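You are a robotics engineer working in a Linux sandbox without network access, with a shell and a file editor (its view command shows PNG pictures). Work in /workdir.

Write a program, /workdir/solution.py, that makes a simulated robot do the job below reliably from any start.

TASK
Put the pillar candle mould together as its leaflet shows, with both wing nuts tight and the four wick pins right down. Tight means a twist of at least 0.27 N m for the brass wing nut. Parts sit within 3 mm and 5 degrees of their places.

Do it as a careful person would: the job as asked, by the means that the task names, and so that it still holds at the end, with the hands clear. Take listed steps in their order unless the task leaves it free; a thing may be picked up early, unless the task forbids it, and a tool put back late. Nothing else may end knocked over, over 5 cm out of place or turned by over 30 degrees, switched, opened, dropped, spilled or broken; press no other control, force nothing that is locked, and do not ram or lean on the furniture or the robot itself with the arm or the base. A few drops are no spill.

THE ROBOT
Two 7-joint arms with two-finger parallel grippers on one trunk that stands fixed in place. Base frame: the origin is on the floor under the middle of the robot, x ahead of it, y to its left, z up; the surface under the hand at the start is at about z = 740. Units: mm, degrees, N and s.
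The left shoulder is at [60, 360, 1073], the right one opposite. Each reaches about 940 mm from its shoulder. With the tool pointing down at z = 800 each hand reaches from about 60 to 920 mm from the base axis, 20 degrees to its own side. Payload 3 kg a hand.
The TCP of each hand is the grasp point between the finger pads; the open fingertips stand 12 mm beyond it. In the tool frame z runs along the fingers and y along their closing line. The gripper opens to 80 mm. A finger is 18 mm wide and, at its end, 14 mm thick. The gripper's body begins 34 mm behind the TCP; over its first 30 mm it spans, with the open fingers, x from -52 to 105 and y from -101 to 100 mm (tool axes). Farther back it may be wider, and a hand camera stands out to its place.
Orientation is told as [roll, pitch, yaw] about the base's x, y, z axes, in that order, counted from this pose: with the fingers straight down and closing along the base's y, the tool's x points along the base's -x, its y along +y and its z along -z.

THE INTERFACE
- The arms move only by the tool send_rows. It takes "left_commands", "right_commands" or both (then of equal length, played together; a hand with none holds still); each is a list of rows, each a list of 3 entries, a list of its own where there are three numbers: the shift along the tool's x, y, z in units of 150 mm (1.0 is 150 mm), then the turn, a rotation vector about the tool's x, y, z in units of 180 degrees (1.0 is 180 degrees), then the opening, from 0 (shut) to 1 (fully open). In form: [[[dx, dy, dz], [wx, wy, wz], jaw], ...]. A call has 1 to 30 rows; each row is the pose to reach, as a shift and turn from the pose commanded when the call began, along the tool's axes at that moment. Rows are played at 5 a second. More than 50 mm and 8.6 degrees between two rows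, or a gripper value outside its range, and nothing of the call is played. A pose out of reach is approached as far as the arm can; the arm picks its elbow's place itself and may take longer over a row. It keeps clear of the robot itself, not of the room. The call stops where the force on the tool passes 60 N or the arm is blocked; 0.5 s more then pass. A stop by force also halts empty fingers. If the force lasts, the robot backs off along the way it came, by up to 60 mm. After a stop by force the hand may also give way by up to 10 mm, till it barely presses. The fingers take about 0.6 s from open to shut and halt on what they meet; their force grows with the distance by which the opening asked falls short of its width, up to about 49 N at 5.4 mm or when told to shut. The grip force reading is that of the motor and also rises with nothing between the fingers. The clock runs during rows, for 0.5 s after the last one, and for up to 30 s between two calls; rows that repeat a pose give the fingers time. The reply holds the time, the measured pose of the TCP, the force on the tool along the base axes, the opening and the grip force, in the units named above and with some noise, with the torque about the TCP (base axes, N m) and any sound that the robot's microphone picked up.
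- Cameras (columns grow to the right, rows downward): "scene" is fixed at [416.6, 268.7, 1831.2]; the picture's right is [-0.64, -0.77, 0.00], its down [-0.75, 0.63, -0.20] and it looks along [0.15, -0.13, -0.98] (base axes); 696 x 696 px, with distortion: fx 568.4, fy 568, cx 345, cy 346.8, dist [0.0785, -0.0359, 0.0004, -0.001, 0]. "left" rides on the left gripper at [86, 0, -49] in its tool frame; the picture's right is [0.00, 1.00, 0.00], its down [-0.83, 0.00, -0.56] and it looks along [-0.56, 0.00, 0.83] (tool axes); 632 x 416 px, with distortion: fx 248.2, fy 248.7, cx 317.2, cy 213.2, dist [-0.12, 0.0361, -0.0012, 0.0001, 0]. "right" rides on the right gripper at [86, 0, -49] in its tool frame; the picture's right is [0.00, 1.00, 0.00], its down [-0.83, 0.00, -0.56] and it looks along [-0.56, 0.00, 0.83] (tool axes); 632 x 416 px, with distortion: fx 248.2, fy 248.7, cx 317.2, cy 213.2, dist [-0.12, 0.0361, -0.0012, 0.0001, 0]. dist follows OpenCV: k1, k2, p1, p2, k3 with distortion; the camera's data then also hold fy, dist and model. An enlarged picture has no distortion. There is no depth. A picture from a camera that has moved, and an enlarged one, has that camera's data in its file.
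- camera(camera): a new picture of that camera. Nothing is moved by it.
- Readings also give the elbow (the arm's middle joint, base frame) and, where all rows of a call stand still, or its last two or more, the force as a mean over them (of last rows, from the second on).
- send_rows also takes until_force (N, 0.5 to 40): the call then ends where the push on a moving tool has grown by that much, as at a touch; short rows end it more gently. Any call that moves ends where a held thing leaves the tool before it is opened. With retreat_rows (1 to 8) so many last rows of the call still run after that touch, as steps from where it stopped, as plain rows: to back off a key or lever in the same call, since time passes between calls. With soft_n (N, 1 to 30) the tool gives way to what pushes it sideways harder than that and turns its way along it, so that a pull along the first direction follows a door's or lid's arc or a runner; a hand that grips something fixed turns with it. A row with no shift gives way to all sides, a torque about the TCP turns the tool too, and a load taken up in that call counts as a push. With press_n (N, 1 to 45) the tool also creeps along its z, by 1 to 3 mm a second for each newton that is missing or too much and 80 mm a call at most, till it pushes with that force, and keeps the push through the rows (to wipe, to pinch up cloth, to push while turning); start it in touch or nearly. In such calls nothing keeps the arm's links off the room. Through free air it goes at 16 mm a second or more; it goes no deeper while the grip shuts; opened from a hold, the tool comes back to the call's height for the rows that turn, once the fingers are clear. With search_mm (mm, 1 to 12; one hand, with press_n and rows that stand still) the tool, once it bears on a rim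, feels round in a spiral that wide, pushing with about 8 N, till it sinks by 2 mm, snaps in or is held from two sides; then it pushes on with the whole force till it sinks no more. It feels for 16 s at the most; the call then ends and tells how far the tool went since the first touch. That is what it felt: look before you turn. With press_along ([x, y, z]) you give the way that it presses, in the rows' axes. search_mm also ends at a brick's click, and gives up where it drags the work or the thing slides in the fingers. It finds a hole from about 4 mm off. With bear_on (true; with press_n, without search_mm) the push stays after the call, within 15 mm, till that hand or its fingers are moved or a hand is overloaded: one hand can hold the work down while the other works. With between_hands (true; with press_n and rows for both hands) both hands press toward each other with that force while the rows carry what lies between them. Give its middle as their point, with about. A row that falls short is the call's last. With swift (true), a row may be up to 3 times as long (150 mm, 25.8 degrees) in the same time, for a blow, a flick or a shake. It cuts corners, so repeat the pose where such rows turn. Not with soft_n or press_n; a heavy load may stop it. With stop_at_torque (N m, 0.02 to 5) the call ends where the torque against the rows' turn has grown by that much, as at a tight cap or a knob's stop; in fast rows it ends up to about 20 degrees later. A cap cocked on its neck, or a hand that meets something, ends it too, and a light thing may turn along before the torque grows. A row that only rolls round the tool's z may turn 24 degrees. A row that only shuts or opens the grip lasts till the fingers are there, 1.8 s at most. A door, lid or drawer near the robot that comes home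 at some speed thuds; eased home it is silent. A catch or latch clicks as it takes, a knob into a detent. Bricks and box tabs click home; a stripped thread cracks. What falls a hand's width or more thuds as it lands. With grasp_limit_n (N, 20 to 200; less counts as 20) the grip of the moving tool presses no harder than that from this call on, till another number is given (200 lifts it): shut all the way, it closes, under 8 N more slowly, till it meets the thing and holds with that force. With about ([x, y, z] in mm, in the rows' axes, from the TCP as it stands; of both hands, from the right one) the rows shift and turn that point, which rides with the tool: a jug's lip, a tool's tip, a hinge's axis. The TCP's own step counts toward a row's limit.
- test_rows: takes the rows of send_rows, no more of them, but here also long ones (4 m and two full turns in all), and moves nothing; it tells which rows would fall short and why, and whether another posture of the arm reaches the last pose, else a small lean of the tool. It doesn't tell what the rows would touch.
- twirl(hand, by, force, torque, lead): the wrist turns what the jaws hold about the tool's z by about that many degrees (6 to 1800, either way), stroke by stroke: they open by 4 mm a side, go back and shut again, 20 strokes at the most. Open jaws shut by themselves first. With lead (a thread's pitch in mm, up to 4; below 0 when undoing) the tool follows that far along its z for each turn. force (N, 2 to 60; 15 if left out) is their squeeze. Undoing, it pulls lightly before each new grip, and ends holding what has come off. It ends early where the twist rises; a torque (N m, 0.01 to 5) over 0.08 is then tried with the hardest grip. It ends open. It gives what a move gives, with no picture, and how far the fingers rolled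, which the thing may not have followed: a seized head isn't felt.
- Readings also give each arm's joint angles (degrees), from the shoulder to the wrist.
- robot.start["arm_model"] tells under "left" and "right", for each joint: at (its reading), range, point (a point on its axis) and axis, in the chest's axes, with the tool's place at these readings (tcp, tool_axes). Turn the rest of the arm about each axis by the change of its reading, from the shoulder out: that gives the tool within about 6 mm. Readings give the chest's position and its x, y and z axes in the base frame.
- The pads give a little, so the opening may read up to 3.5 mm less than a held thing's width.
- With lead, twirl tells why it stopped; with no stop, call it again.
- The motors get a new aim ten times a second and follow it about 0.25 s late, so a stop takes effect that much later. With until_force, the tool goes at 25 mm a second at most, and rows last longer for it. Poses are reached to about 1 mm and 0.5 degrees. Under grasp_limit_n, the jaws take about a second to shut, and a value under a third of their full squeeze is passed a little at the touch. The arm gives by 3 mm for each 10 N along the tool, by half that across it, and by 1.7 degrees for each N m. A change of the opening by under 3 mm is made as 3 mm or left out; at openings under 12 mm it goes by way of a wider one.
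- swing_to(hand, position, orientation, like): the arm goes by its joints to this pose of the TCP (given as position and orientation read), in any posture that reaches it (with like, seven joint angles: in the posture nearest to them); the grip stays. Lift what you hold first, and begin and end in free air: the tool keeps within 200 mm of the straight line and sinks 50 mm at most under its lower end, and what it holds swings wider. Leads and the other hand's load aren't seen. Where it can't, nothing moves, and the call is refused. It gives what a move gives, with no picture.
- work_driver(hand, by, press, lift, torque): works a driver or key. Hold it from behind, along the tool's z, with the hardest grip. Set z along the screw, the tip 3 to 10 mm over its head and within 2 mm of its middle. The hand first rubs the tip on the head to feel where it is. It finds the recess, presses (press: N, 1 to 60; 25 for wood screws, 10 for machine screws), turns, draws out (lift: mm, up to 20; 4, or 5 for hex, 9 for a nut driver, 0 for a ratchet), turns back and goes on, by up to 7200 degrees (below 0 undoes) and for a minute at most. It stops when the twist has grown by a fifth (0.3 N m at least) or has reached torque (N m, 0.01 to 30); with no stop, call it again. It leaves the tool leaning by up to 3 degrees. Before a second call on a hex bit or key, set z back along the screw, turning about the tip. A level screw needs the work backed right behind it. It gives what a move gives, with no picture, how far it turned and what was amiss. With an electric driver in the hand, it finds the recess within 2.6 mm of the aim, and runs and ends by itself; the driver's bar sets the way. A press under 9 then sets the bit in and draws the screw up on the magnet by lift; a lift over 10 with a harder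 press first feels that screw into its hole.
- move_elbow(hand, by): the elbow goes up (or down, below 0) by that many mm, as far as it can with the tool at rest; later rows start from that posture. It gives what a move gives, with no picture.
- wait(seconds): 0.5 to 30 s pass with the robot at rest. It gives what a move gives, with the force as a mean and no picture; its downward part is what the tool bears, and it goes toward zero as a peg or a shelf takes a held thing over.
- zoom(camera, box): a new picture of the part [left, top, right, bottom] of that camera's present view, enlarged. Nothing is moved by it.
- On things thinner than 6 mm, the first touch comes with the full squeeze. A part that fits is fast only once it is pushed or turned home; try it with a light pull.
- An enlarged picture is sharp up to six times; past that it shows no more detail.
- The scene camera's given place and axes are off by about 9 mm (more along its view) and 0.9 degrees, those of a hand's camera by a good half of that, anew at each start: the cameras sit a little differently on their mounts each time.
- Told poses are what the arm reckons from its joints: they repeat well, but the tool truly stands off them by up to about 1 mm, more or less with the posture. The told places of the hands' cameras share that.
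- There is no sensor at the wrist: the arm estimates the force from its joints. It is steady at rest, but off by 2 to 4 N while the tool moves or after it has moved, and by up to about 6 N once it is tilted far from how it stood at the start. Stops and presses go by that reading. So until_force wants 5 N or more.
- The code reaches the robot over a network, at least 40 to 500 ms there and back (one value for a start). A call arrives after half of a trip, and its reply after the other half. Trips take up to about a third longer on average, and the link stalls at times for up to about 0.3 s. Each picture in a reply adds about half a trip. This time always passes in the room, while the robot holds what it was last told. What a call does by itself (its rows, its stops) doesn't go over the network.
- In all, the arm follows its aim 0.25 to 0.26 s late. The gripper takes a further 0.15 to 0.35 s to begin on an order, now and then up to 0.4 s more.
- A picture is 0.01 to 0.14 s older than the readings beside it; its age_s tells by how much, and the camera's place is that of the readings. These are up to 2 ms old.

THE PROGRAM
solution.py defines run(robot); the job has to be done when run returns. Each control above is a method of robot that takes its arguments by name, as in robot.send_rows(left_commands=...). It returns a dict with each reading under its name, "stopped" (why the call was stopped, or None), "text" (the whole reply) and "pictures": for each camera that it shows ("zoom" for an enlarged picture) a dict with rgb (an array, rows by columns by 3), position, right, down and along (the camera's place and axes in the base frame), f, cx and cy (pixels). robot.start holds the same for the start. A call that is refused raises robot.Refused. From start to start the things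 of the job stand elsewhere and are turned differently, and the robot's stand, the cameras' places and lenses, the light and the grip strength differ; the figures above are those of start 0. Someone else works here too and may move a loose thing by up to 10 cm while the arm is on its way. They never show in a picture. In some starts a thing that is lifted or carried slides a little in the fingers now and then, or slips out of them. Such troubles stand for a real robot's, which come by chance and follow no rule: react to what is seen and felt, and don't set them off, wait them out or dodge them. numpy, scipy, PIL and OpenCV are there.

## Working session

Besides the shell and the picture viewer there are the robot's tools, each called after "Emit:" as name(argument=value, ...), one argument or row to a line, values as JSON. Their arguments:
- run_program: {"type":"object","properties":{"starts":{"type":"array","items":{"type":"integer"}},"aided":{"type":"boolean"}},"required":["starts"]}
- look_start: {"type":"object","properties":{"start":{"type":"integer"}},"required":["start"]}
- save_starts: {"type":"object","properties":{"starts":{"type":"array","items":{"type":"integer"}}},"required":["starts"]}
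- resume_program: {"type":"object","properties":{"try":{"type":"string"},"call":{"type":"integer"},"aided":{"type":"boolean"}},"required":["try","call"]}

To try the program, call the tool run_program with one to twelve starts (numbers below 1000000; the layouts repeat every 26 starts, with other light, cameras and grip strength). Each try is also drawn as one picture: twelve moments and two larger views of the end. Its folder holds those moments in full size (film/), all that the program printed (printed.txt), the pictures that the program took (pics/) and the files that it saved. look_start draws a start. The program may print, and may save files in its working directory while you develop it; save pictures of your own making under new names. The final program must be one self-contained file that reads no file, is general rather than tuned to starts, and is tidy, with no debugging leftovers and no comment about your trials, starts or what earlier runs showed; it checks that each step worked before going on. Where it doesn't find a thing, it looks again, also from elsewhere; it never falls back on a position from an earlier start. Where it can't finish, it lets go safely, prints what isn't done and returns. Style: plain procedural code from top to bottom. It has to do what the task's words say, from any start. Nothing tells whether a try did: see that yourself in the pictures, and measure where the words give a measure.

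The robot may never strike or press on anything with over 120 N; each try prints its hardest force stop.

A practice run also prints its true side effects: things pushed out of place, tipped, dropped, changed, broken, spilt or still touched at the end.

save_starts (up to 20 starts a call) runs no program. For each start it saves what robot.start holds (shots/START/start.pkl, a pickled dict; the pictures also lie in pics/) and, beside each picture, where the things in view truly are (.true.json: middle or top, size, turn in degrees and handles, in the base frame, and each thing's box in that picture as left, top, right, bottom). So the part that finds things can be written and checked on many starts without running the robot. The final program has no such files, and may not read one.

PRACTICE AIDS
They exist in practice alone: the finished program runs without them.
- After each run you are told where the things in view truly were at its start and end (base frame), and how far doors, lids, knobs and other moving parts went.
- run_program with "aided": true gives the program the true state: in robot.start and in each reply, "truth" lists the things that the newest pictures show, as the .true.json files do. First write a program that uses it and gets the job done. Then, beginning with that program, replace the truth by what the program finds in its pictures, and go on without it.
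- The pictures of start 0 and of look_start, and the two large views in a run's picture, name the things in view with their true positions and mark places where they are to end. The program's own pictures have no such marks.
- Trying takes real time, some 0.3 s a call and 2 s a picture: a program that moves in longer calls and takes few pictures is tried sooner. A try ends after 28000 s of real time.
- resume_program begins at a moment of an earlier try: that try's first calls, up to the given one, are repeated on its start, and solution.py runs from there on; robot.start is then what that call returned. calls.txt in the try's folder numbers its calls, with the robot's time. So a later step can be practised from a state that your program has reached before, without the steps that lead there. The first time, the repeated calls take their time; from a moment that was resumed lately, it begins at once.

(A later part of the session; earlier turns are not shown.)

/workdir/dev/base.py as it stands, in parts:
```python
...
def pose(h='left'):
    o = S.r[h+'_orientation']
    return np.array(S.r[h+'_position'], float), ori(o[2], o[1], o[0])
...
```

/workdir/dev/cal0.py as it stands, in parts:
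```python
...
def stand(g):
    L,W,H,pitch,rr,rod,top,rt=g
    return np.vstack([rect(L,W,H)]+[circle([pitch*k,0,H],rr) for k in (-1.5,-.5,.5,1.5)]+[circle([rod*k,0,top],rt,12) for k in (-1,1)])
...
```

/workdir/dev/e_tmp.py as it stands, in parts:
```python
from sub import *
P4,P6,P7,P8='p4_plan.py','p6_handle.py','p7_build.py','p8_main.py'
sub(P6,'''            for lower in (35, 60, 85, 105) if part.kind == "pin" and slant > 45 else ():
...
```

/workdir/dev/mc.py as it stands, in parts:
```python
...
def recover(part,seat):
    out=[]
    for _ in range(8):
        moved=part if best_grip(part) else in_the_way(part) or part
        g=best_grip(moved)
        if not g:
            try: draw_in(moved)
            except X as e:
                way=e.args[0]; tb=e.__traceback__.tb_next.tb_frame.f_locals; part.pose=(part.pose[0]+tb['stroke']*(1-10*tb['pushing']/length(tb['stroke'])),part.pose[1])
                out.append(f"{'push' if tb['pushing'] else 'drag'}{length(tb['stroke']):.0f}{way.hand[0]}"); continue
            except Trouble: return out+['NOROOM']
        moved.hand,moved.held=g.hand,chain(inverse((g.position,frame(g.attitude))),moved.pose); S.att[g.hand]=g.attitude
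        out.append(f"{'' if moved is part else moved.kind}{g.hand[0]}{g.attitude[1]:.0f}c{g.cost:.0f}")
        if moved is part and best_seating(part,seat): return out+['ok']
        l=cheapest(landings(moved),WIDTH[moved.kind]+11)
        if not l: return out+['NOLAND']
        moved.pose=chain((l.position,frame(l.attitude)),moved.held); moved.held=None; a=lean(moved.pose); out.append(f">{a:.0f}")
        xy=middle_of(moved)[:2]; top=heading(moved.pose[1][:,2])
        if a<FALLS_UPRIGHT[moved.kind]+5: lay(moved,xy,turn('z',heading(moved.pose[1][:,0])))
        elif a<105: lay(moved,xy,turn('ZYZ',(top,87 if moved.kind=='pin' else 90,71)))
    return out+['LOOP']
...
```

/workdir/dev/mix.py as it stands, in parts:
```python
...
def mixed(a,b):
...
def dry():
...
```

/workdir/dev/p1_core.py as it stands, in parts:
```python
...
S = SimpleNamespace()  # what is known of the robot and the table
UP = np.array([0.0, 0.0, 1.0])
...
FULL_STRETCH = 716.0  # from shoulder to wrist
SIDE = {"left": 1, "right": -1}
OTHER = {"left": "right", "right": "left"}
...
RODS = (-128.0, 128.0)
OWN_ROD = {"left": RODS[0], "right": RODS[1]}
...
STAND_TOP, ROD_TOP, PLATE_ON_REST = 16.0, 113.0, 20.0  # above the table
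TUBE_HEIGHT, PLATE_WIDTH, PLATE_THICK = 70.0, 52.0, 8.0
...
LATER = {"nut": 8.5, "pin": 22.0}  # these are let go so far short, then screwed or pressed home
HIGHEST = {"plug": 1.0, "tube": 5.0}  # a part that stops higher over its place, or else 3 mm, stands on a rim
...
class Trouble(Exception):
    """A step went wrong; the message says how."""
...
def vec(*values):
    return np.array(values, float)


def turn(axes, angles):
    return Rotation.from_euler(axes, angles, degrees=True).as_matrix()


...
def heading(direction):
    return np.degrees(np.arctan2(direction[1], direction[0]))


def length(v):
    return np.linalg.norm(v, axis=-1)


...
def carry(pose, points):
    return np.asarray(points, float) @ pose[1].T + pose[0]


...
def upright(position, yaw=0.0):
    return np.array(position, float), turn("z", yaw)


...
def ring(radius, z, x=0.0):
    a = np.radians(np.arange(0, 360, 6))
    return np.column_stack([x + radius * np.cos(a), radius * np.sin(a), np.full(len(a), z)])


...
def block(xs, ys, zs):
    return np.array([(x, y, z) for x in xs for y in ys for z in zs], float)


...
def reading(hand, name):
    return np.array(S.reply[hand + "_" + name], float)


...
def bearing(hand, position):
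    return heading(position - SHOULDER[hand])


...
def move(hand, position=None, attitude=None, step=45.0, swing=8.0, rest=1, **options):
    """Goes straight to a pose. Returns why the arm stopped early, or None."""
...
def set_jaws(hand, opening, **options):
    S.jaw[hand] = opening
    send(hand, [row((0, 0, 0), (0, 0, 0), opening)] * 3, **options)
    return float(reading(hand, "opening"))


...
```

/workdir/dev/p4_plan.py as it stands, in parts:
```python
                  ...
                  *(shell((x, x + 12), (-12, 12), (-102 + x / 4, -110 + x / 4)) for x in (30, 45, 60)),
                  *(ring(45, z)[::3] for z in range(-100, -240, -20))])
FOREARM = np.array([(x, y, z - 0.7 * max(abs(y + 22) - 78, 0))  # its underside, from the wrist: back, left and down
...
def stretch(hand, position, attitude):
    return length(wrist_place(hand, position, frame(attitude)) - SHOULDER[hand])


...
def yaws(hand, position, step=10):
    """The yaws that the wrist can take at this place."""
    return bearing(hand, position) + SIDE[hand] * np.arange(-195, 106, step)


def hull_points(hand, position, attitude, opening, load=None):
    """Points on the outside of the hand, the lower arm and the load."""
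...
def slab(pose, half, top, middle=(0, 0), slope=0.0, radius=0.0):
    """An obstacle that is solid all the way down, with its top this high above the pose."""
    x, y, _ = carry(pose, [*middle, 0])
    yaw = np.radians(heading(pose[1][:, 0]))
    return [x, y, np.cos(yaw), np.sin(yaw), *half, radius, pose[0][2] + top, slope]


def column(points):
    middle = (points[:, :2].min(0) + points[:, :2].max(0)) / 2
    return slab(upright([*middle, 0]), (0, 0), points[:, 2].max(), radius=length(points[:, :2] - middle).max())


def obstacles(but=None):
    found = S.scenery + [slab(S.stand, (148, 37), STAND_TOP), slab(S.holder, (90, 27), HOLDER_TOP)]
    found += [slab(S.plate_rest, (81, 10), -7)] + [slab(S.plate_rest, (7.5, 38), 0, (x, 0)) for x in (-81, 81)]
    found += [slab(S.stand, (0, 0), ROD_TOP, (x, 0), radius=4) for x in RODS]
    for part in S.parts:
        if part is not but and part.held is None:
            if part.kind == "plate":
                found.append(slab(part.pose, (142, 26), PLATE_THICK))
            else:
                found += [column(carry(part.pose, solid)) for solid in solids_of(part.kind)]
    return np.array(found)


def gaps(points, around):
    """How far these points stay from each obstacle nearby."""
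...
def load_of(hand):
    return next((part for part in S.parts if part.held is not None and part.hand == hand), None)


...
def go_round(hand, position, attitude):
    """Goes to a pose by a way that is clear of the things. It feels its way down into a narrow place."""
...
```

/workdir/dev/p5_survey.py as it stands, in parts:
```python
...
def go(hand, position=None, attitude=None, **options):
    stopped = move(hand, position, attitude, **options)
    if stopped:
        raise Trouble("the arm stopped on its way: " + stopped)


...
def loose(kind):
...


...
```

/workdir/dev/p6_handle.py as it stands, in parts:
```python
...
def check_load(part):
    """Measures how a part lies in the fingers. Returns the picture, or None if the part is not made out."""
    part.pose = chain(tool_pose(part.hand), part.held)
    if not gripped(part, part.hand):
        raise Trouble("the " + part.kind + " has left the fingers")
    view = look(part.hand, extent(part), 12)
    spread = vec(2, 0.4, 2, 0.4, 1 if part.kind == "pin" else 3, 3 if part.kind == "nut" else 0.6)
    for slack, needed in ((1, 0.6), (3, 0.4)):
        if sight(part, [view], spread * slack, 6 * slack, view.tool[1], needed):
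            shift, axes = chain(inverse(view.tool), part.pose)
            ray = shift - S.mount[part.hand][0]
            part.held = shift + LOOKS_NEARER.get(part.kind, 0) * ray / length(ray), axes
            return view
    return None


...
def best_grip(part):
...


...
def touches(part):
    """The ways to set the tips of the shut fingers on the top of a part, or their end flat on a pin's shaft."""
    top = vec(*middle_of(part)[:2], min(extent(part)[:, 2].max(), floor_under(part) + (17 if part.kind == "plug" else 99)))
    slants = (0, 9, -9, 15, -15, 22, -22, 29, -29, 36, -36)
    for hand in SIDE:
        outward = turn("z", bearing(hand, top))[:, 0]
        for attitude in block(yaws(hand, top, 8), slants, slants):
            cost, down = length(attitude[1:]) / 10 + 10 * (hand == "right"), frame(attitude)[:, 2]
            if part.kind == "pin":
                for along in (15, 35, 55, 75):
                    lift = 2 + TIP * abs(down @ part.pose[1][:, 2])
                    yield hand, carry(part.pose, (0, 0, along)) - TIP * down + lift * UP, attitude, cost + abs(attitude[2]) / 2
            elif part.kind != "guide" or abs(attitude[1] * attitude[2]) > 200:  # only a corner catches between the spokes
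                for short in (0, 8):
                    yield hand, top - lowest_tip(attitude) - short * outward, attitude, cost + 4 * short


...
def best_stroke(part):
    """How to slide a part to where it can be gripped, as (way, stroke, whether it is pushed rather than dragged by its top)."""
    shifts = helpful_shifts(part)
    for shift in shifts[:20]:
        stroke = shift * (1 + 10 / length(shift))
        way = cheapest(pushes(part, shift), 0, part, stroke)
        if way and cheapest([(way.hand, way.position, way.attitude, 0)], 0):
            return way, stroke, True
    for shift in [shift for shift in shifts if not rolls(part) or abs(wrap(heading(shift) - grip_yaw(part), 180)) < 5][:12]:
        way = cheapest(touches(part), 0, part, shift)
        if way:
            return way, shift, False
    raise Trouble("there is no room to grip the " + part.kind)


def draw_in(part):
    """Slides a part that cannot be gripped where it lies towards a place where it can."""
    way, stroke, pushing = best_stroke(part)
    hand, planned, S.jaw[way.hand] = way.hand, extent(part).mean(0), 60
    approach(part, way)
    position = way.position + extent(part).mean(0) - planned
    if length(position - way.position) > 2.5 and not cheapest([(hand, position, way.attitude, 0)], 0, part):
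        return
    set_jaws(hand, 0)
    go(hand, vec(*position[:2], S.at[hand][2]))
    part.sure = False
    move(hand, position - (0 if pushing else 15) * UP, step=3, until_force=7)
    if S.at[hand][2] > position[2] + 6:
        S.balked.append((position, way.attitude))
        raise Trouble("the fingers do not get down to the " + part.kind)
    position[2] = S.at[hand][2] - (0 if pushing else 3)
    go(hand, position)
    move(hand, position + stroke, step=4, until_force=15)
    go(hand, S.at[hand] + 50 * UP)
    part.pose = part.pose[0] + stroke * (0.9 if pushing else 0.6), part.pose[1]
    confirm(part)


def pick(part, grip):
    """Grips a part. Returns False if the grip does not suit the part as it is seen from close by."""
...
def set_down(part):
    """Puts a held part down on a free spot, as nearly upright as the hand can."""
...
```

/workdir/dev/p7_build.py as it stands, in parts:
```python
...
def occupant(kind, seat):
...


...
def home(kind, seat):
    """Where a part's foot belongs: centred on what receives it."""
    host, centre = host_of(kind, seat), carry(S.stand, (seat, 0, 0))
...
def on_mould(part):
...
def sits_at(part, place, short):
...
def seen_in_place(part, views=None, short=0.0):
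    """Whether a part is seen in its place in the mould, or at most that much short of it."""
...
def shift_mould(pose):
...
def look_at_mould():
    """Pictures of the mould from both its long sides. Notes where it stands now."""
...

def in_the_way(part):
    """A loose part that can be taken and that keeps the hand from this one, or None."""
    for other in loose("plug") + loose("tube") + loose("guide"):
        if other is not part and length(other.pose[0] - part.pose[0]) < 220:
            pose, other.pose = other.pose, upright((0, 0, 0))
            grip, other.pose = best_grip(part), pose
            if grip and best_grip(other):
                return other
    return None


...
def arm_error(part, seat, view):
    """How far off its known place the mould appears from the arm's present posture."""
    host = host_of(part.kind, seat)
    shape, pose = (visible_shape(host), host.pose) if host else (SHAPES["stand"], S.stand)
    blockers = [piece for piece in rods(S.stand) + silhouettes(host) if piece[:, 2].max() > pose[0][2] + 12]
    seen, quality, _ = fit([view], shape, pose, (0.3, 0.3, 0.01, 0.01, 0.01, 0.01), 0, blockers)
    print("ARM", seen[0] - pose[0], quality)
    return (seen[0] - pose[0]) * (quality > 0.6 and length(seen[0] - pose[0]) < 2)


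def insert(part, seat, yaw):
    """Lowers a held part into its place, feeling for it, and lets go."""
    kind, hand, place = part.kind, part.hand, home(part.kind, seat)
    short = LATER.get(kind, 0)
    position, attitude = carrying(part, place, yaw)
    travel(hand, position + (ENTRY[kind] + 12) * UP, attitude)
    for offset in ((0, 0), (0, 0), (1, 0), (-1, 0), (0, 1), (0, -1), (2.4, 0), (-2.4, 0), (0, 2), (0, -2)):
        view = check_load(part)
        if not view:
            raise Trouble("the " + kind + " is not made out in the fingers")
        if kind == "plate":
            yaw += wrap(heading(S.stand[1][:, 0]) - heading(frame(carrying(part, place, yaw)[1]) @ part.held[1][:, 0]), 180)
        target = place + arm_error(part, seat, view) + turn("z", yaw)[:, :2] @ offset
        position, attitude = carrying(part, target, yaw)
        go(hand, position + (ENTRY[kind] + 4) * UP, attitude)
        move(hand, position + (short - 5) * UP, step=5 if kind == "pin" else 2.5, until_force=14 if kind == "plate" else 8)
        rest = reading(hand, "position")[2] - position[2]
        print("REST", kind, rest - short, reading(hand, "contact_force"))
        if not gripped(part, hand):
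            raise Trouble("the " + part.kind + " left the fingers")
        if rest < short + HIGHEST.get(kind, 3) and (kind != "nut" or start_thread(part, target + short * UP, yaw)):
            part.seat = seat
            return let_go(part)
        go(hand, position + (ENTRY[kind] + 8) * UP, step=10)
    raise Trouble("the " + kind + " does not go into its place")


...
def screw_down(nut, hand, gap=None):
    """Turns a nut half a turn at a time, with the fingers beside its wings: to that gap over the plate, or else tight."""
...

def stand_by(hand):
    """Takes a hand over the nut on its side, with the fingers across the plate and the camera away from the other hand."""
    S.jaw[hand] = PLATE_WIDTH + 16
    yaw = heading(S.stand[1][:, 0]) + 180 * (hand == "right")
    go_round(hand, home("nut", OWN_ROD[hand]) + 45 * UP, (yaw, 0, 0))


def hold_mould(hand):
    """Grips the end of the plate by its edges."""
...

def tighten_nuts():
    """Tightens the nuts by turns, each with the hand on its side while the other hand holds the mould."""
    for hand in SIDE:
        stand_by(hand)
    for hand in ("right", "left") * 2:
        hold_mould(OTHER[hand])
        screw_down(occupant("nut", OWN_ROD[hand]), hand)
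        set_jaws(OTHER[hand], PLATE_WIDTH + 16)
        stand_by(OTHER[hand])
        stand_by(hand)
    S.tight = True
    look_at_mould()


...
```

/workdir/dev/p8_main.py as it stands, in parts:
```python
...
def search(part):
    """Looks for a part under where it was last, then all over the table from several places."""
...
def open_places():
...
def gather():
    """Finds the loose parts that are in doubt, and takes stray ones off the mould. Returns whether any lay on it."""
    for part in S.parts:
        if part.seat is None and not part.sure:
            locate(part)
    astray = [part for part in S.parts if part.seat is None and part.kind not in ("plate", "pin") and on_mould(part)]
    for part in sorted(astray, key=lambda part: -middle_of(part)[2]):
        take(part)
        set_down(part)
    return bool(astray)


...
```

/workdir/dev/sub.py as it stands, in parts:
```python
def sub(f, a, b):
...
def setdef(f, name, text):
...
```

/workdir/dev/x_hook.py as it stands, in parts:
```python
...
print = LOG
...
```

View /workdir/dev/m.png

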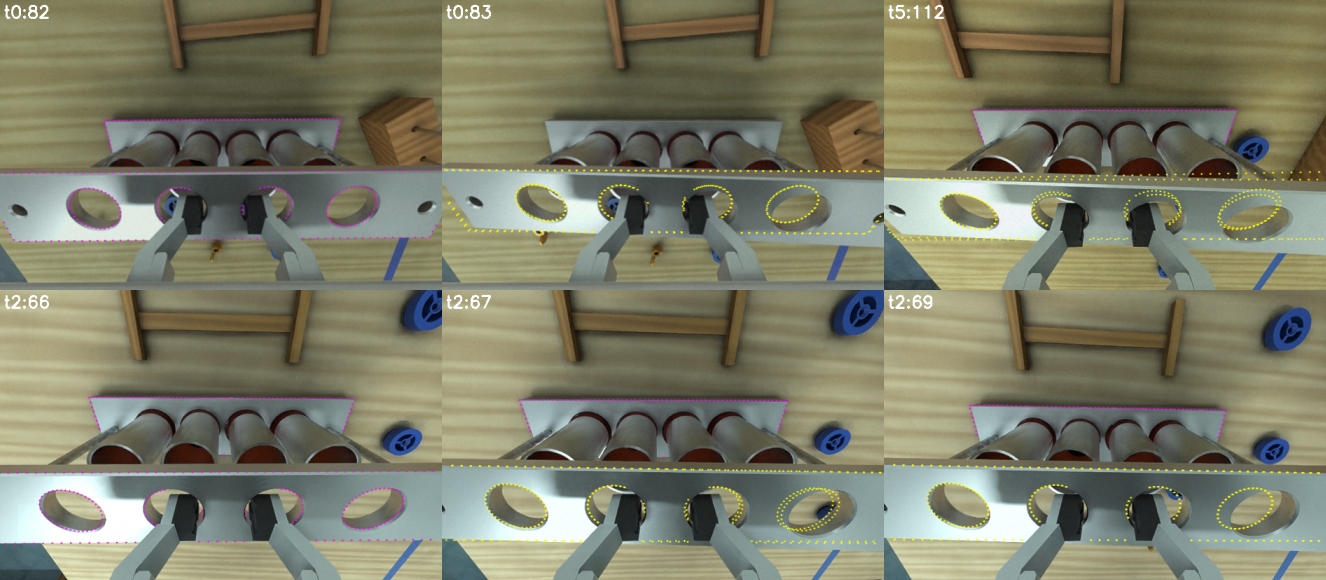

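```bash
cd /workdir/dev; python3 - <<'E'
from sub import *
sub('p4_plan.py','for z in range(-100, -240, -20))])','for z in range(-100, -240, -14))])')
sub('p4_plan.py','''    return slab(upright([*middle, 0]), (0, 0), points[:, 2].max(), radius=length(points[:, :2] - middle).max())''',
'''    radius = max(length(points[:, :2] - middle).max(), 9)  # a thinner one would pass between the points of the hull
    return slab(upright([*middle, 0]), (0, 0), points[:, 2].max(), radius=radius)''')
sub('p4_plan.py','''[slab(S.stand, (0, 0), ROD_TOP, (x, 0), radius=4) for x in RODS]''','''[column(carry(S.stand, ring(4, ROD_TOP, x))) for x in RODS]''')
setdef('p4_plan.py','route','''def within_reach(hand, place, attitudes):
    """The place, drawn towards the shoulder until the arm reaches it in all these attitudes."""
    while max(stretch(hand, place, attitude) for attitude in attitudes) > FULL_STRETCH:
        place = place - 5 * turn("z", bearing(hand, place))[:, 0]
    return place


def level_way(hand, start, goal, attitude):
    """Way points between two places. The hand turns nearer to the shoulder if need be, and upright if it turns far."""
    begin = S.att[hand]
    turns = [begin, attitude]
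    if max(length(begin[1:]), length(attitude[1:])) > 20 and abs(attitude[0] - begin[0]) > 20:
        turns[1:1] = begin * (1, 0, 0), attitude * (1, 0, 0)
    passed = np.vstack([np.linspace(first, second, 9) for first, second in zip(turns, turns[1:])])
    places = np.repeat([within_reach(hand, place, passed) for place in (start, goal)], len(turns) // 2, axis=0)
    return [(within_reach(hand, start, [begin]), begin), *zip(places, turns), (within_reach(hand, goal, [attitude]), attitude)]


def route(hand, position, attitude):
    """Way points up, across and down to a pose, high enough for the hand and its load to pass over all."""
    start, around, height = S.at[hand], obstacles(), 0
    floor = vec(-np.inf, -np.inf, min(max(start[2], position[2]), S.table + 200))
    while height < floor[2]:
        level, height = level_way(hand, np.maximum(start, floor), np.maximum(position, floor), attitude), floor[2]
        steps = [(a + share * (b - a), p + share * (q - p)) for (a, p), (b, q) in zip(level, level[1:])
                 for share in np.linspace(0, 1, int(2 + length(b - a) / 15 + length(q - p) / 8))]
        for place, turned in steps:
            while gaps(hull_points(hand, np.maximum(place, floor), turned, S.jaw[hand], load_of(hand)), around).min() < 18:
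                floor += 10 * UP
    return level + [(position, attitude)]
''')
sub('p6_handle.py','for attitude in block(yaws(hand, top, 8), slants, slants):','for attitude in block(yaws(hand, top, 8), (*slants, 44, 52), slants):')
sub('p6_handle.py','''    for slack, needed in ((1, 0.6), (3, 0.4)):''','''    for slack, needed in ((1, 0.65), (3, 0.65 if part.kind == "plate" else 0.4)):''')
sub('p6_handle.py','''            return way, shift, False
    raise Trouble("there is no room to grip the " + part.kind)
''','''            return way, shift, False
    return None
''')
sub('p6_handle.py','''def draw_in(part):
    """Slides a part that cannot be gripped where it lies towards a place where it can."""
    way, stroke, pushing = best_stroke(part)
''','''def draw_in(part, way, stroke, pushing):
    """Slides a part that cannot be gripped where it lies towards a place where it can."""
''')
setdef('p7_build.py','in_the_way','''def neighbours(part):
    """The loose parts round this one that can be taken, the nearest first."""
    others = [other for kind in ("plug", "tube", "guide") for other in loose(kind) if other is not part]
    others.sort(key=lambda other: length(other.pose[0] - part.pose[0]))
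    return [other for other in others if length(other.pose[0] - part.pose[0]) < 220 and best_grip(other)]


def in_the_way(other, part):
    """Whether a part could be gripped if the other one were gone."""
    pose, other.pose = other.pose, upright((0, 0, 0))
    grip, other.pose = best_grip(part), pose
    return bool(grip)
''')
setdef('p7_build.py','take','''def make_room(part):
    """Moves what keeps the hand from a part, or else slides the part itself."""
    others = neighbours(part)
    culprits = [other for other in others if in_the_way(other, part)]
    stroke = None if culprits else best_stroke(part)
    if stroke:
        return draw_in(part, *stroke)
    if not others:
        raise Trouble("there is no room to grip the " + part.kind)
    other = (culprits or others)[0]
    if pick(other, best_grip(other)):
        set_down(other)


def take(part):
    """Takes a part up, after making room for the hand if need be."""
    for _ in range(10):
        grip = best_grip(part)
        if not grip:
            make_room(part)
        elif pick(part, grip):
            return
    raise Trouble("the " + part.kind + " cannot be taken up")
''')
sub('p7_build.py','''    print("ARM", seen[0] - pose[0], quality)
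''','''    print("ARM", seen[0] - pose[0], quality)
    if part.kind == "pin" and quality < 0.45:
        raise Trouble("the guide for the pin is not in its place")
''')
sub('p7_build.py','''        rest = reading(hand, "position")[2] - position[2]
        print("REST", kind, rest - short, reading(hand, "contact_force"))
''','''        if kind == "plug" and HIGHEST[kind] < reading(hand, "position")[2] - position[2] < 3:  # it may fit tightly
            print("REST firm", reading(hand, "position")[2] - position[2])
            move(hand, S.at[hand] - 16 * UP, step=2.5, until_force=25)
        rest = reading(hand, "position")[2] - position[2]
        print("REST", kind, rest - short, reading(hand, "contact_force"))
''')
setdef('p7_build.py','stand_by','''def over_own_nut(hand):
    """The pose over the nut on a hand's side, with the fingers across the plate and the camera away from the other hand."""
    return home("nut", OWN_ROD[hand]) + 45 * UP, vec(heading(S.stand[1][:, 0]) + 180 * (hand == "right"), 0, 0)


def stand_by(hand):
    S.jaw[hand] = PLATE_WIDTH + 16
    go_round(hand, *over_own_nut(hand))
''')
setdef('p7_build.py','tighten_nuts','''def release_mould(hand):
    set_jaws(hand, PLATE_WIDTH + 16)
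    go(hand, S.at[hand] + 43 * UP, step=25)


def bring_mould_in_reach():
    """Slides the mould a little towards the right hand if that does not reach its nut."""
    place, attitude = over_own_nut("right")
    place += 6 * turn("z", bearing("right", place))[:, 0]
    shift = within_reach("right", place, [attitude]) - place
    if shift.any():
        stand_by("left")
        hold_mould("left")
        go("left", S.at["left"] + shift, step=3)
        release_mould("left")
        shift_mould((S.stand[0] + shift, S.stand[1]))
        look_at_mould()


def tighten_nuts():
    """Tightens the nuts by turns, each with the hand on its side while the other hand holds the mould."""
    bring_mould_in_reach()
    for hand in SIDE:
        stand_by(hand)
    for hand in ("right", "left") * 2:
        hold_mould(OTHER[hand])
        screw_down(occupant("nut", OWN_ROD[hand]), hand)
        release_mould(OTHER[hand])
        stand_by(hand)
    S.tight = True
    seen_in_place(occupant("plate", 0), look_at_mould())
''')
setdef('p8_main.py','locate','''def fell_into_place(pin, seat):
    """Whether a lost pin stands in its guide, where only its knob shows."""
    pose, pin.seat = pin.pose, seat
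    if not seen_in_place(pin, look_at_mould(), LATER["pin"]):
        pin.pose, pin.seat = pose, None
    return pin.seat is not None


def locate(part):
    """Finds a part whose pose is in doubt, and notes if it has come to lie in a place of the mould that is due."""
    seats = [seat for kind, seat in open_places() if kind == part.kind == kind_due() and not occupant(kind, seat)]
    if not (part.kind == "pin" and seats and on_mould(part) and fell_into_place(part, seats[0])):
        search(part)
        part.seat = next((seat for seat in seats if sits_at(part, home(part.kind, seat), LATER.get(part.kind, 0))), None)
    part.sure = True


def kind_due():
    return next((kind for kind, _ in open_places()), None)
''')
sub('p8_main.py','''    astray = [part for part in S.parts if part.seat is None and part.kind not in ("plate", "pin") and on_mould(part)]''',
'''    left_there = ("plate", "pin") if kind_due() == "pin" else ("plate",)  # these go straight to their places
    astray = [part for part in S.parts if part.seat is None and part.kind not in left_there and on_mould(part)]''')
sub('mc.py','''        moved=part if best_grip(part) else in_the_way(part) or part
        g=best_grip(moved)
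        if not g:
            try: draw_in(moved)
            except X as e:
                way=e.args[0]; tb=e.__traceback__.tb_next.tb_frame.f_locals; part.pose=(part.pose[0]+tb['stroke']*(1-10*tb['pushing']/length(tb['stroke'])),part.pose[1])
                out.append(f"{'push' if tb['pushing'] else 'drag'}{length(tb['stroke']):.0f}{way.hand[0]}"); continue
            except Trouble: return out+['NOROOM']
''','''        moved=part
        if not best_grip(part):
            others=neighbours(part); c=[o for o in others if in_the_way(o,part)]; st=None if c else best_stroke(part)
            if st:
                way,stroke,pushing=st; part.pose=(part.pose[0]+stroke*(1-10*pushing/length(stroke)),part.pose[1])
                out.append(f"{'push' if pushing else 'drag'}{length(stroke):.0f}{way.hand[0]}{way.attitude[1:].astype(int)}"); continue
            if not others: return out+['NOROOM']
            moved=(c or others)[0]
        g=best_grip(moved)
''')
E
cat > g6.py <<'E'
import sys; L=sys.argv[1:]; sys.argv=['',1,0]; exec(open('/workdir/dev/mix.py').read().split("if __name__=='__main__':\n  for i in range(N)")[0])
for x in L:
    a,b=map(int,(x+':'+x).split(':')[:2]); t=time.time(); d=mixed(a,b); print(a,b,'; '.join(dry()),f'{time.time()-t:.0f}s',flush=True)
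E
(OMP_NUM_THREADS=1 python3 g6.py 6 8 10 11 12 15 > o1.txt 2>&1 & OMP_NUM_THREADS=1 python3 g6.py 15:7 15:12 4:11 1:26 6:12 > o2.txt 2>&1; wait); cat o1.txt o2.txt | cut -c1-260; grep "STATE plug" ../runs/049_start9/log.txt | head -1;  grep -n "=== plug 81" ../runs/049_start9/log.txt | head -1; grep " 139.8" ../runs/049_start9/calls.txt
```

```text
6 6  7s
8 8 guide[ 892 -174]d853 drag80r[-15  22] r0c61 >0 l0c0 ok 19s
10 10  10s
11 11 guide[864 -31]d869 NOROOM 44s
12 12 HOLDr 7s
15 15 plug[938 418]d880 drag40l[-9 36] l-20c30 ok; guide[ 888 -139]d857 drag80r[22 29] r-20c70 >0 l0c0 ok 38s
15 7 plug[957 391]d897 tubel0c0 >0 NOROOM; guide[ 877 -163]d841 drag80r[-15  15] r0c61 >0 l0c0 ok 40s
15 12 plug[879 624]d860 drag80l[ 0 36] l0c11 ok; guide[906  65]d896 NOROOM 18s
4 11 nut[705   0]d739 drag130l[-15   9] l-20c6 >20 l0c0 ok; guide[900 -35]d900 NOROOM 38s
1 26 plug[961 442]d904 tubel0c0 >0 NOROOM 38s
6 12 guide[888 -12]d898 NOROOM 14s
STATE plug t139.8
290:=== plug 81.0 t423.7 T547
66 139.8 s send_rows
```

```bash
cd /workdir/dev; ls -la; cat mk.sh; cat x_run.py; cat x_hook.py; wc -l p*.py
```

```text
total 60140
drwxr-xr-x 6 agent agent     4096 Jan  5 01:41 .
drwxr-xr-x 7 agent agent     4096 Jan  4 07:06 ..
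-rw-r--r-- 1 agent agent   699303 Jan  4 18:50 a.png
-rw-r--r-- 1 agent agent   991562 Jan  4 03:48 b.png
drwxr-xr-x 2 agent agent     4096 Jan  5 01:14 bak10
drwxr-xr-x 2 agent agent     4096 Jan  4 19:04 bak7
drwxr-xr-x 2 agent agent     4096 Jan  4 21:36 bak8
drwxr-xr-x 2 agent agent     4096 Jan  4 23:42 bak9
-rw-r--r-- 1 agent agent     4368 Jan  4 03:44 base.py
-rw-r--r-- 1 agent agent      272 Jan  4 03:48 cal0.npy
-rw-r--r-- 1 agent agent     1125 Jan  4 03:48 cal0.py
-rw-r--r-- 1 agent agent      560 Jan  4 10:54 de.py
-rw-r--r-- 1 agent agent     1169 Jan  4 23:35 di.py
-rw-r--r-- 1 agent agent    15695 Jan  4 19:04 e1.py
-rw-r--r-- 1 agent agent     5938 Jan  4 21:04 e2.py
-rw-r--r-- 1 agent agent     2131 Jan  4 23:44 e_tmp.py
-rw-r--r-- 1 agent agent     3511 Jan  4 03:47 fit.py
-rw-r--r-- 1 agent agent     1268 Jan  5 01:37 fk.py
-rw-r--r-- 1 agent agent      587 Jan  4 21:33 fm.py
-rw-r--r-- 1 agent agent      698 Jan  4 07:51 fv.py
-rw-r--r-- 1 agent agent     1129 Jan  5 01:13 g1.py
-rw-r--r-- 1 agent agent     1326 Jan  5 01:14 g2.py
-rw-r--r-- 1 agent agent     1718 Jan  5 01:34 g3.py
-rw-r--r-- 1 agent agent      327 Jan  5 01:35 g4.py
-rw-r--r-- 1 agent agent      515 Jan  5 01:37 g5.py
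-rw-r--r-- 1 agent agent      293 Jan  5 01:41 g6.py
-rw-r--r-- 1 agent agent   593105 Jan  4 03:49 guide.png
-rw-r--r-- 1 agent agent   525643 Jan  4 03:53 h0.png
-rw-r--r-- 1 agent agent   514617 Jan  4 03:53 h1.png
-rw-r--r-- 1 agent agent   514901 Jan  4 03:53 h2.png
-rw-r--r-- 1 agent agent      915 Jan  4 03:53 hand.py
-rw-r--r-- 1 agent agent 28528779 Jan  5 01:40 hard.pkl
-rwxr-xr-x 1 agent agent      210 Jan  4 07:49 lg.sh
-rwxr-xr-x 1 agent agent      363 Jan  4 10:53 ll.sh
-rwxr-xr-x 1 agent agent      322 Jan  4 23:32 lr.sh
-rw-r--r-- 1 agent agent  1053864 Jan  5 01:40 m.png
-rw-r--r-- 1 agent agent   385627 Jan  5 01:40 m1.png
-rw-r--r-- 1 agent agent     3204 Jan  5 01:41 mc.py
-rw-r--r-- 1 agent agent     2648 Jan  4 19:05 mc1.txt
-rw-r--r-- 1 agent agent     2562 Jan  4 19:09 mc2.txt
-rw-r--r-- 1 agent agent     2120 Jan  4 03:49 meas.py
-rw-r--r-- 1 agent agent     2852 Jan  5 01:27 mix.py
-rw-r--r-- 1 agent agent     1183 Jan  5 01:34 mix1.txt
-rw-r--r-- 1 agent agent      858 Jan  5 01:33 mix2.txt
-rwxr-xr-x 1 agent agent      192 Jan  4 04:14 mk.sh
-rw-r--r-- 1 agent agent      627 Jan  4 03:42 mont.py
-rw-r--r-- 1 agent agent      243 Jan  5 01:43 o1.txt
-rw-r--r-- 1 agent agent      352 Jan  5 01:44 o2.txt
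-rw-r--r-- 1 agent agent     4449 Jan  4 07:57 off.py
-rw-r--r-- 1 agent agent     6789 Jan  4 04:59 old_p6.py
-rw-r--r-- 1 agent agent    12956 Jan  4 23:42 p1_core.py
-rw-r--r-- 1 agent agent    12950 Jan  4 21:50 p2_vision.py
-rw-r--r-- 1 agent agent     3258 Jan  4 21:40 p3_find.py
-rw-r--r-- 1 agent agent    11561 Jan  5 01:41 p4_plan.py
-rw-r--r-- 1 agent agent     6472 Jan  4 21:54 p5_survey.py
-rw-r--r-- 1 agent agent    25067 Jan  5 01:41 p6_handle.py
-rw-r--r-- 1 agent agent    15175 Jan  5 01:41 p7_build.py
-rw-r--r-- 1 agent agent     8268 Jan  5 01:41 p8_main.py
-rw-r--r-- 1 agent agent     2514 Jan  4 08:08 plan.py
-rw-r--r-- 1 agent agent   655191 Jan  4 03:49 plate.png
-rw-r--r-- 1 agent agent   586272 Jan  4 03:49 plug.png
-rw-r--r-- 1 agent agent      363 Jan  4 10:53 q.py
-rw-r--r-- 1 agent agent     1449 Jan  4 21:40 rt.py
-rw-r--r-- 1 agent agent      179 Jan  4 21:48 rv.py
-rw-r--r-- 1 agent agent     1053 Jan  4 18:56 slips.py
-rwxr-xr-x 1 agent agent      700 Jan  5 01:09 sm.sh
-rw-r--r-- 1 agent agent      804 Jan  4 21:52 st.py
-rw-r--r-- 1 agent agent  1585563 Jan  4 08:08 st1.pkl
-rw-r--r-- 1 agent agent  1585563 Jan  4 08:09 st10.pkl
-rw-r--r-- 1 agent agent  1585698 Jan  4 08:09 st11.pkl
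-rw-r--r-- 1 agent agent  1585564 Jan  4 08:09 st12.pkl
-rw-r--r-- 1 agent agent  1585698 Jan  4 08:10 st13.pkl
-rw-r--r-- 1 agent agent  1585564 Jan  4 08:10 st14.pkl
-rw-r--r-- 1 agent agent  1585564 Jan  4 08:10 st15.pkl
-rw-r--r-- 1 agent agent  1585563 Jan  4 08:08 st2.pkl
-rw-r--r-- 1 agent agent  1585564 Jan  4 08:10 st26.pkl
-rw-r--r-- 1 agent agent  1585564 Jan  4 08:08 st3.pkl
-rw-r--r-- 1 agent agent  1585563 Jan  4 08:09 st4.pkl
-rw-r--r-- 1 agent agent  1585564 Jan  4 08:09 st5.pkl
-rw-r--r-- 1 agent agent  1585564 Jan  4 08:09 st6.pkl
-rw-r--r-- 1 agent agent  1585564 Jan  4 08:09 st7.pkl
-rw-r--r-- 1 agent agent  1585564 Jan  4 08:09 st8.pkl
-rw-r--r-- 1 agent agent  1585564 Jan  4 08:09 st9.pkl
-rw-r--r-- 1 agent agent      408 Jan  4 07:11 sub.py
-rw-r--r-- 1 agent agent      931 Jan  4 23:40 t.py
-rw-r--r-- 1 agent agent      649 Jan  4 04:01 t1.py
-rw-r--r-- 1 agent agent      437 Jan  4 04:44 t10.py
-rw-r--r-- 1 agent agent      671 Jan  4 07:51 t11.py
-rw-r--r-- 1 agent agent      268 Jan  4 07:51 t12.py
-rw-r--r-- 1 agent agent      651 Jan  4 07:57 t13.py
-rw-r--r-- 1 agent agent      907 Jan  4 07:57 t14.py
-rw-r--r-- 1 agent agent      914 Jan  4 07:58 t15.py
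-rw-r--r-- 1 agent agent      645 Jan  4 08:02 t16.py
-rw-r--r-- 1 agent agent     1557 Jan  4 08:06 t17.py
-rw-r--r-- 1 agent agent     1838 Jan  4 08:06 t18.py
-rw-r--r-- 1 agent agent     1493 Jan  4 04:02 t2.py
-rw-r--r-- 1 agent agent     1853 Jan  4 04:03 t3.py
-rw-r--r-- 1 agent agent      700 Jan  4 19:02 t30.py
-rw-r--r-- 1 agent agent      923 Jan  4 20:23 t31.py
-rw-r--r-- 1 agent agent     1002 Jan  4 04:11 t4.py
-rw-r--r-- 1 agent agent      129 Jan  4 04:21 t5.py
-rw-r--r-- 1 agent agent      178 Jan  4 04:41 t6.py
-rw-r--r-- 1 agent agent      971 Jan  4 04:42 t7.py
-rw-r--r-- 1 agent agent      595 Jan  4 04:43 t8.py
-rw-r--r-- 1 agent agent      944 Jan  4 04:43 t9.py
-rw-r--r-- 1 agent agent   596919 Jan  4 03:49 tube.png
-rw-r--r-- 1 agent agent      899 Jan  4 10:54 tw.py
-rw-r--r-- 1 agent agent     2989 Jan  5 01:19 x_dr.py
-rw-r--r-- 1 agent agent     2465 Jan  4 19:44 x_drop.py
-rw-r--r-- 1 agent agent     4633 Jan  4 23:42 x_hook.py
-rw-r--r-- 1 agent agent     1982 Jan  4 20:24 x_p.py
-rw-r--r-- 1 agent agent     2699 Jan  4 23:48 x_run.py
-rw-r--r-- 1 agent agent      508 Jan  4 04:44 x_run_plugs.py
-rw-r--r-- 1 agent agent      776 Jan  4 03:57 x_survey.py
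-rw-r--r-- 1 agent agent      299 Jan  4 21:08 x_t.py
#!/bin/sh
cd /workdir/dev; cat p[0-9]_*.py "$@" > ../solution.py; python3 -m pyflakes ../solution.py 2>/dev/null | head; python3 -c "import ast;ast.parse(open('/workdir/solution.py').read())"


_tn = tighten_nuts
def tighten_nuts():
    save_state('snug')
    if _drops: S.tight = True
    else: _tn()
for _f in 'unwind audit_loose_parts'.split(): wrap_log(_f)
LIMIT[:] = 4800, 9
def start_no(robot):
    for s in range(16):
        if length(vec(*pickle.load(open(f'/workdir/shots/{s}/start.pkl', 'rb'))['left_position']) - robot.start['left_position']) < 1: return s
_drops, _due = {}, {}
_pk = pick
def pick(part, grip):
    _due.clear(); r = _pk(part, grip)
    if r and _drops.get(part.kind, 0) > 0 and lean(part.pose) < 10 and _rng.uniform() < 0.6:
        _drops[part.kind] -= 1; _due.update(part=part, t=S.reply['clock'] + _rng.uniform(0.8, 4.5))
    return r
_send2 = send
def send(hand, rows, **o):
    if _due and _due['part'].held is not None and _due['part'].hand == hand:
        k = max(int((_due['t'] - S.reply['clock']) * 5), 0)
        if k < len(rows):
            LOG('DROP', _due['part'].kind, k, len(rows)); rows = rows[:k] + [[*r[:2], (WIDTH[_due['part'].kind] + 10) / 80] for r in rows[k:] + rows[-1:] * 2]; _due.clear()
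    return _send2(hand, rows, **o)
def aftercheck():
    for hand in SIDE:
        nut = occupant('nut', -RODS[-1] * SIDE[hand]); place = home('nut', nut.seat); was = heading(nut.pose[1][:, 0])
        nut.hand, S.jaw[hand] = hand, NUT_OPENING; end = bearing(hand, place) - (150 if hand == "left" else 75)
        travel(hand, place + 60 * UP, (end, 0, 0))
        LOG('AFTER seen', seen_in_place(nut, None, 8.5), nut.pose[0] - place, was, heading(nut.pose[1][:, 0]))
        touch = end + 40 + (heading(nut.pose[1][:, 0]) - WING_PLAY - end - 40) % 180
        go(hand, None, (touch + 20, 0, 0), swing=23); go(hand, place + 24 * UP, step=5, until_force=10); go(hand, None, (touch + 7, 0, 0))
        out, t0 = [], reading(hand, 'torque')[2]
        for i in range(14):
            move(hand, None, (S.att[hand][0] - 1.5, 0, 0), rest=0); t = reading(hand, 'torque')[2] - t0
            out.append(f"{tool_attitude(hand)[0] - touch:.0f}:{t:.2f}")
            if t > 0.35: break
        move(hand, None, (touch + 10, 0, 0)); move(hand, None, (touch + 10, 0, 0)); go(hand, place + 60 * UP); go(hand, None, (end, 0, 0))
        LOG('AFTER', ' '.join(out), seen_in_place(nut, None, 8.5), heading(nut.pose[1][:, 0])); park(hand)
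_full = run
def run(robot):
    global _rng
    s = start_no(robot); _rng = np.random.default_rng(s + SEED)
    if s in DROPS: _drops.update(plug=1, tube=2, nut=1, guide=1, pin=2, plate=int(s % 3 == 0)); LIMIT[1] = 22
    _full(robot)
    if AFTER and not _drops and S.tight:
        try: aftercheck()
        except (SystemError, Trouble) as e: LOG("AFTER stopped:", e)
SEED, AFTER = 200, True
DROPS = (1, 3, 5, 6, 10, 13)


import pickle, time
np.set_printoptions(suppress=True, linewidth=200, precision=2)
_n = [0]
def dump(view, name=None):
    d = dict(vars(view)); d.pop('soft'); d.pop('tone', None)
    pickle.dump(d, open((name or 'v%03d' % view.n) + '.pkl', 'wb'))
_look = look
def look(*a, **k):
    v = _look(*a, **k); v.n = _n[0]; _n[0] += 1; dump(v); return v
def info(hand='left'):
    return f"p{reading(hand,'position')} a{tool_attitude(hand)} F{reading(hand,'contact_force')} Tz{reading(hand,'torque')[2]} o{reading(hand,'opening')} g{reading(hand,'gripper_force')} q{reading(hand,'joint angles').astype(int)} E{((reading(hand, "elbow") - SHOULDER[hand]) @ turn("z", bearing(hand, S.at[hand]))[:, 1]):.0f} t{S.reply['clock']} T{time.time()-_t0:.0f} c{time.process_time():.0f}"
_t0 = time.time()
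def save_state(name):
    d = {k: v for k, v in vars(S).items() if k not in ('robot', 'reply') and (k != 'first_tones' or name in ('end', 'plug'))}
    pickle.dump(d, open(name + '.state', 'wb')); LOG(f"STATE {name} t{S.reply['clock']}")
_fit = fit
_names = {id(v): k for k, v in SHAPES.items()}
def fit(views, shape, guess, spread, reach=0.0, blockers=(), axes=np.eye(3)):
    pose, q, m = _fit(views, shape, guess, spread, reach, blockers, axes)
    if S.parts and not _quiet:
        d = (pose[0] - guess[0]) @ axes; r = Rotation.from_matrix(pose[1] @ guess[1].T).as_rotvec(degrees=True) @ axes
        LOG(f"  fit {_names.get(id(shape))} v{views[0].n} q{q:.2f} n{sum(len(x[1]) for x in m)} d{d} r{r}")
        for v in views:
            pickle.dump((_names.get(id(shape)), guess, spread, reach, list(blockers), axes, pose, q, shape), open(f'f{v.n:03d}_{_names.get(id(shape))}_{len(_log)}.pkl', 'wb'))
    return pose, q, m
_log = []
_vs = visible_shape
def visible_shape(part):
    s = _vs(part); _names[id(s)] = part.kind; return s
def LOG(*a):
    s = " ".join(map(str, a))
    _log.append(s); open('log.txt', 'a').write(s + '\n')
_send = send
LIMIT = [3600, 9]
def send(hand, rows, **o):
    if time.time() - _t0 > LIMIT[0] or sum(l.startswith('Setback') for l in _log) > LIMIT[1]: raise SystemError('dev cutoff')
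    r = _send(hand, rows, **o)
    LOG(f"    {hand[0]} {len(rows)}r e{reading(hand,'position')-S.at[hand]} {info(hand)} {o or ''} {(r or '')[:75]} {extra()}")
    return r
def extra():
    return {k: v for k, v in S.reply.items() if not k.startswith(('left_', 'right_', 'chest')) and k not in ('stopped', 'text', 'clock', 'pictures')} or ''.join(re.findall(r'.{0,40}(?:sound|hear|thud|click|crack|micro).{0,60}', S.reply['text']))
import re
_pause = pause
def pause(seconds=0.5):
    _pause(seconds)
    if extra(): LOG('    l pause', extra())
def wrap_log(name):
    f = globals()[name]
    def g(*a, **k):
        LOG(f"{name} " + ' '.join(f"{x.kind}@{x.pose[0]}" if hasattr(x, 'kind') else str(x)[:40] for x in a)); t = time.time()
        r = f(*a, **k)
        return r
    globals()[name] = g
print = LOG
def load_state(robot, f):
    begin(robot) if 'pictures' in robot.start and 'left' in robot.start['pictures'] and 'right' in robot.start['pictures'] else None
    for k, v in pickle.load(open('/workdir/runs/' + f + '.state', 'rb')).items(): setattr(S, k, v)
    S.robot, S.reply = robot, robot.start
    if 'left_position' not in S.reply: pause()
    for h in SIDE:
        resync(h)
        if not load_of(h): S.jaw[h] = float(reading(h, 'opening'))
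    if not hasattr(S, 'dice'):
        S.setbacks, S.dice = 0, np.random.default_rng(0)
        for p in S.parts:
            p.done, p.sure, p.depth_error = p.placed, True, 0
            x = carry(inverse(S.stand), p.pose[0])
            p.seat = min(PLACES[p.kind], key=lambda s: abs(s - x[0])) if p.placed or p.pose[0][2] > S.table + 90 else None
_quiet = []
_rec = recognise
def recognise(part, views, place):
    kind, blockers = part.kind, rods(S.stand)
    _quiet.append(1); q, pose = _rec(part, views, place); _quiet.pop()
    for v in views:
        pickle.dump((kind, pose, None, 0, list(blockers), None, pose, q, SHAPES[kind]), open(f'f{v.n:03d}_{kind}_{len(_log)}.pkl', 'wb'))
    LOG(f"  recognise {kind} v{[v.n for v in views]} at {place}")
    return q, pose
for _f in 'pick draw_in set_down insert screw_down press_down look_at_mould examine search audit_mould clear_hand calibrate_right'.split(): wrap_log(_f)
_fp = fit_part
def fit_part(kind, seat):
    if seat == PLACES[kind][0]: save_state(kind)
    LOG(f"=== {kind} {seat} t{S.reply['clock']} T{time.time()-_t0:.0f}")
    _fp(kind, seat)
_run = run
def run(robot):
    try:
        _run(robot)
    except SystemError as e:
        LOG("Stopped:", e)
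    finally:
        save_state('end')
  292 p1_core.py
  251 p2_vision.py
   67 p3_find.py
  229 p4_plan.py
  134 p5_survey.py
  491 p6_handle.py
  342 p7_build.py
  194 p8_main.py
   40 plan.py
 2040 total
```

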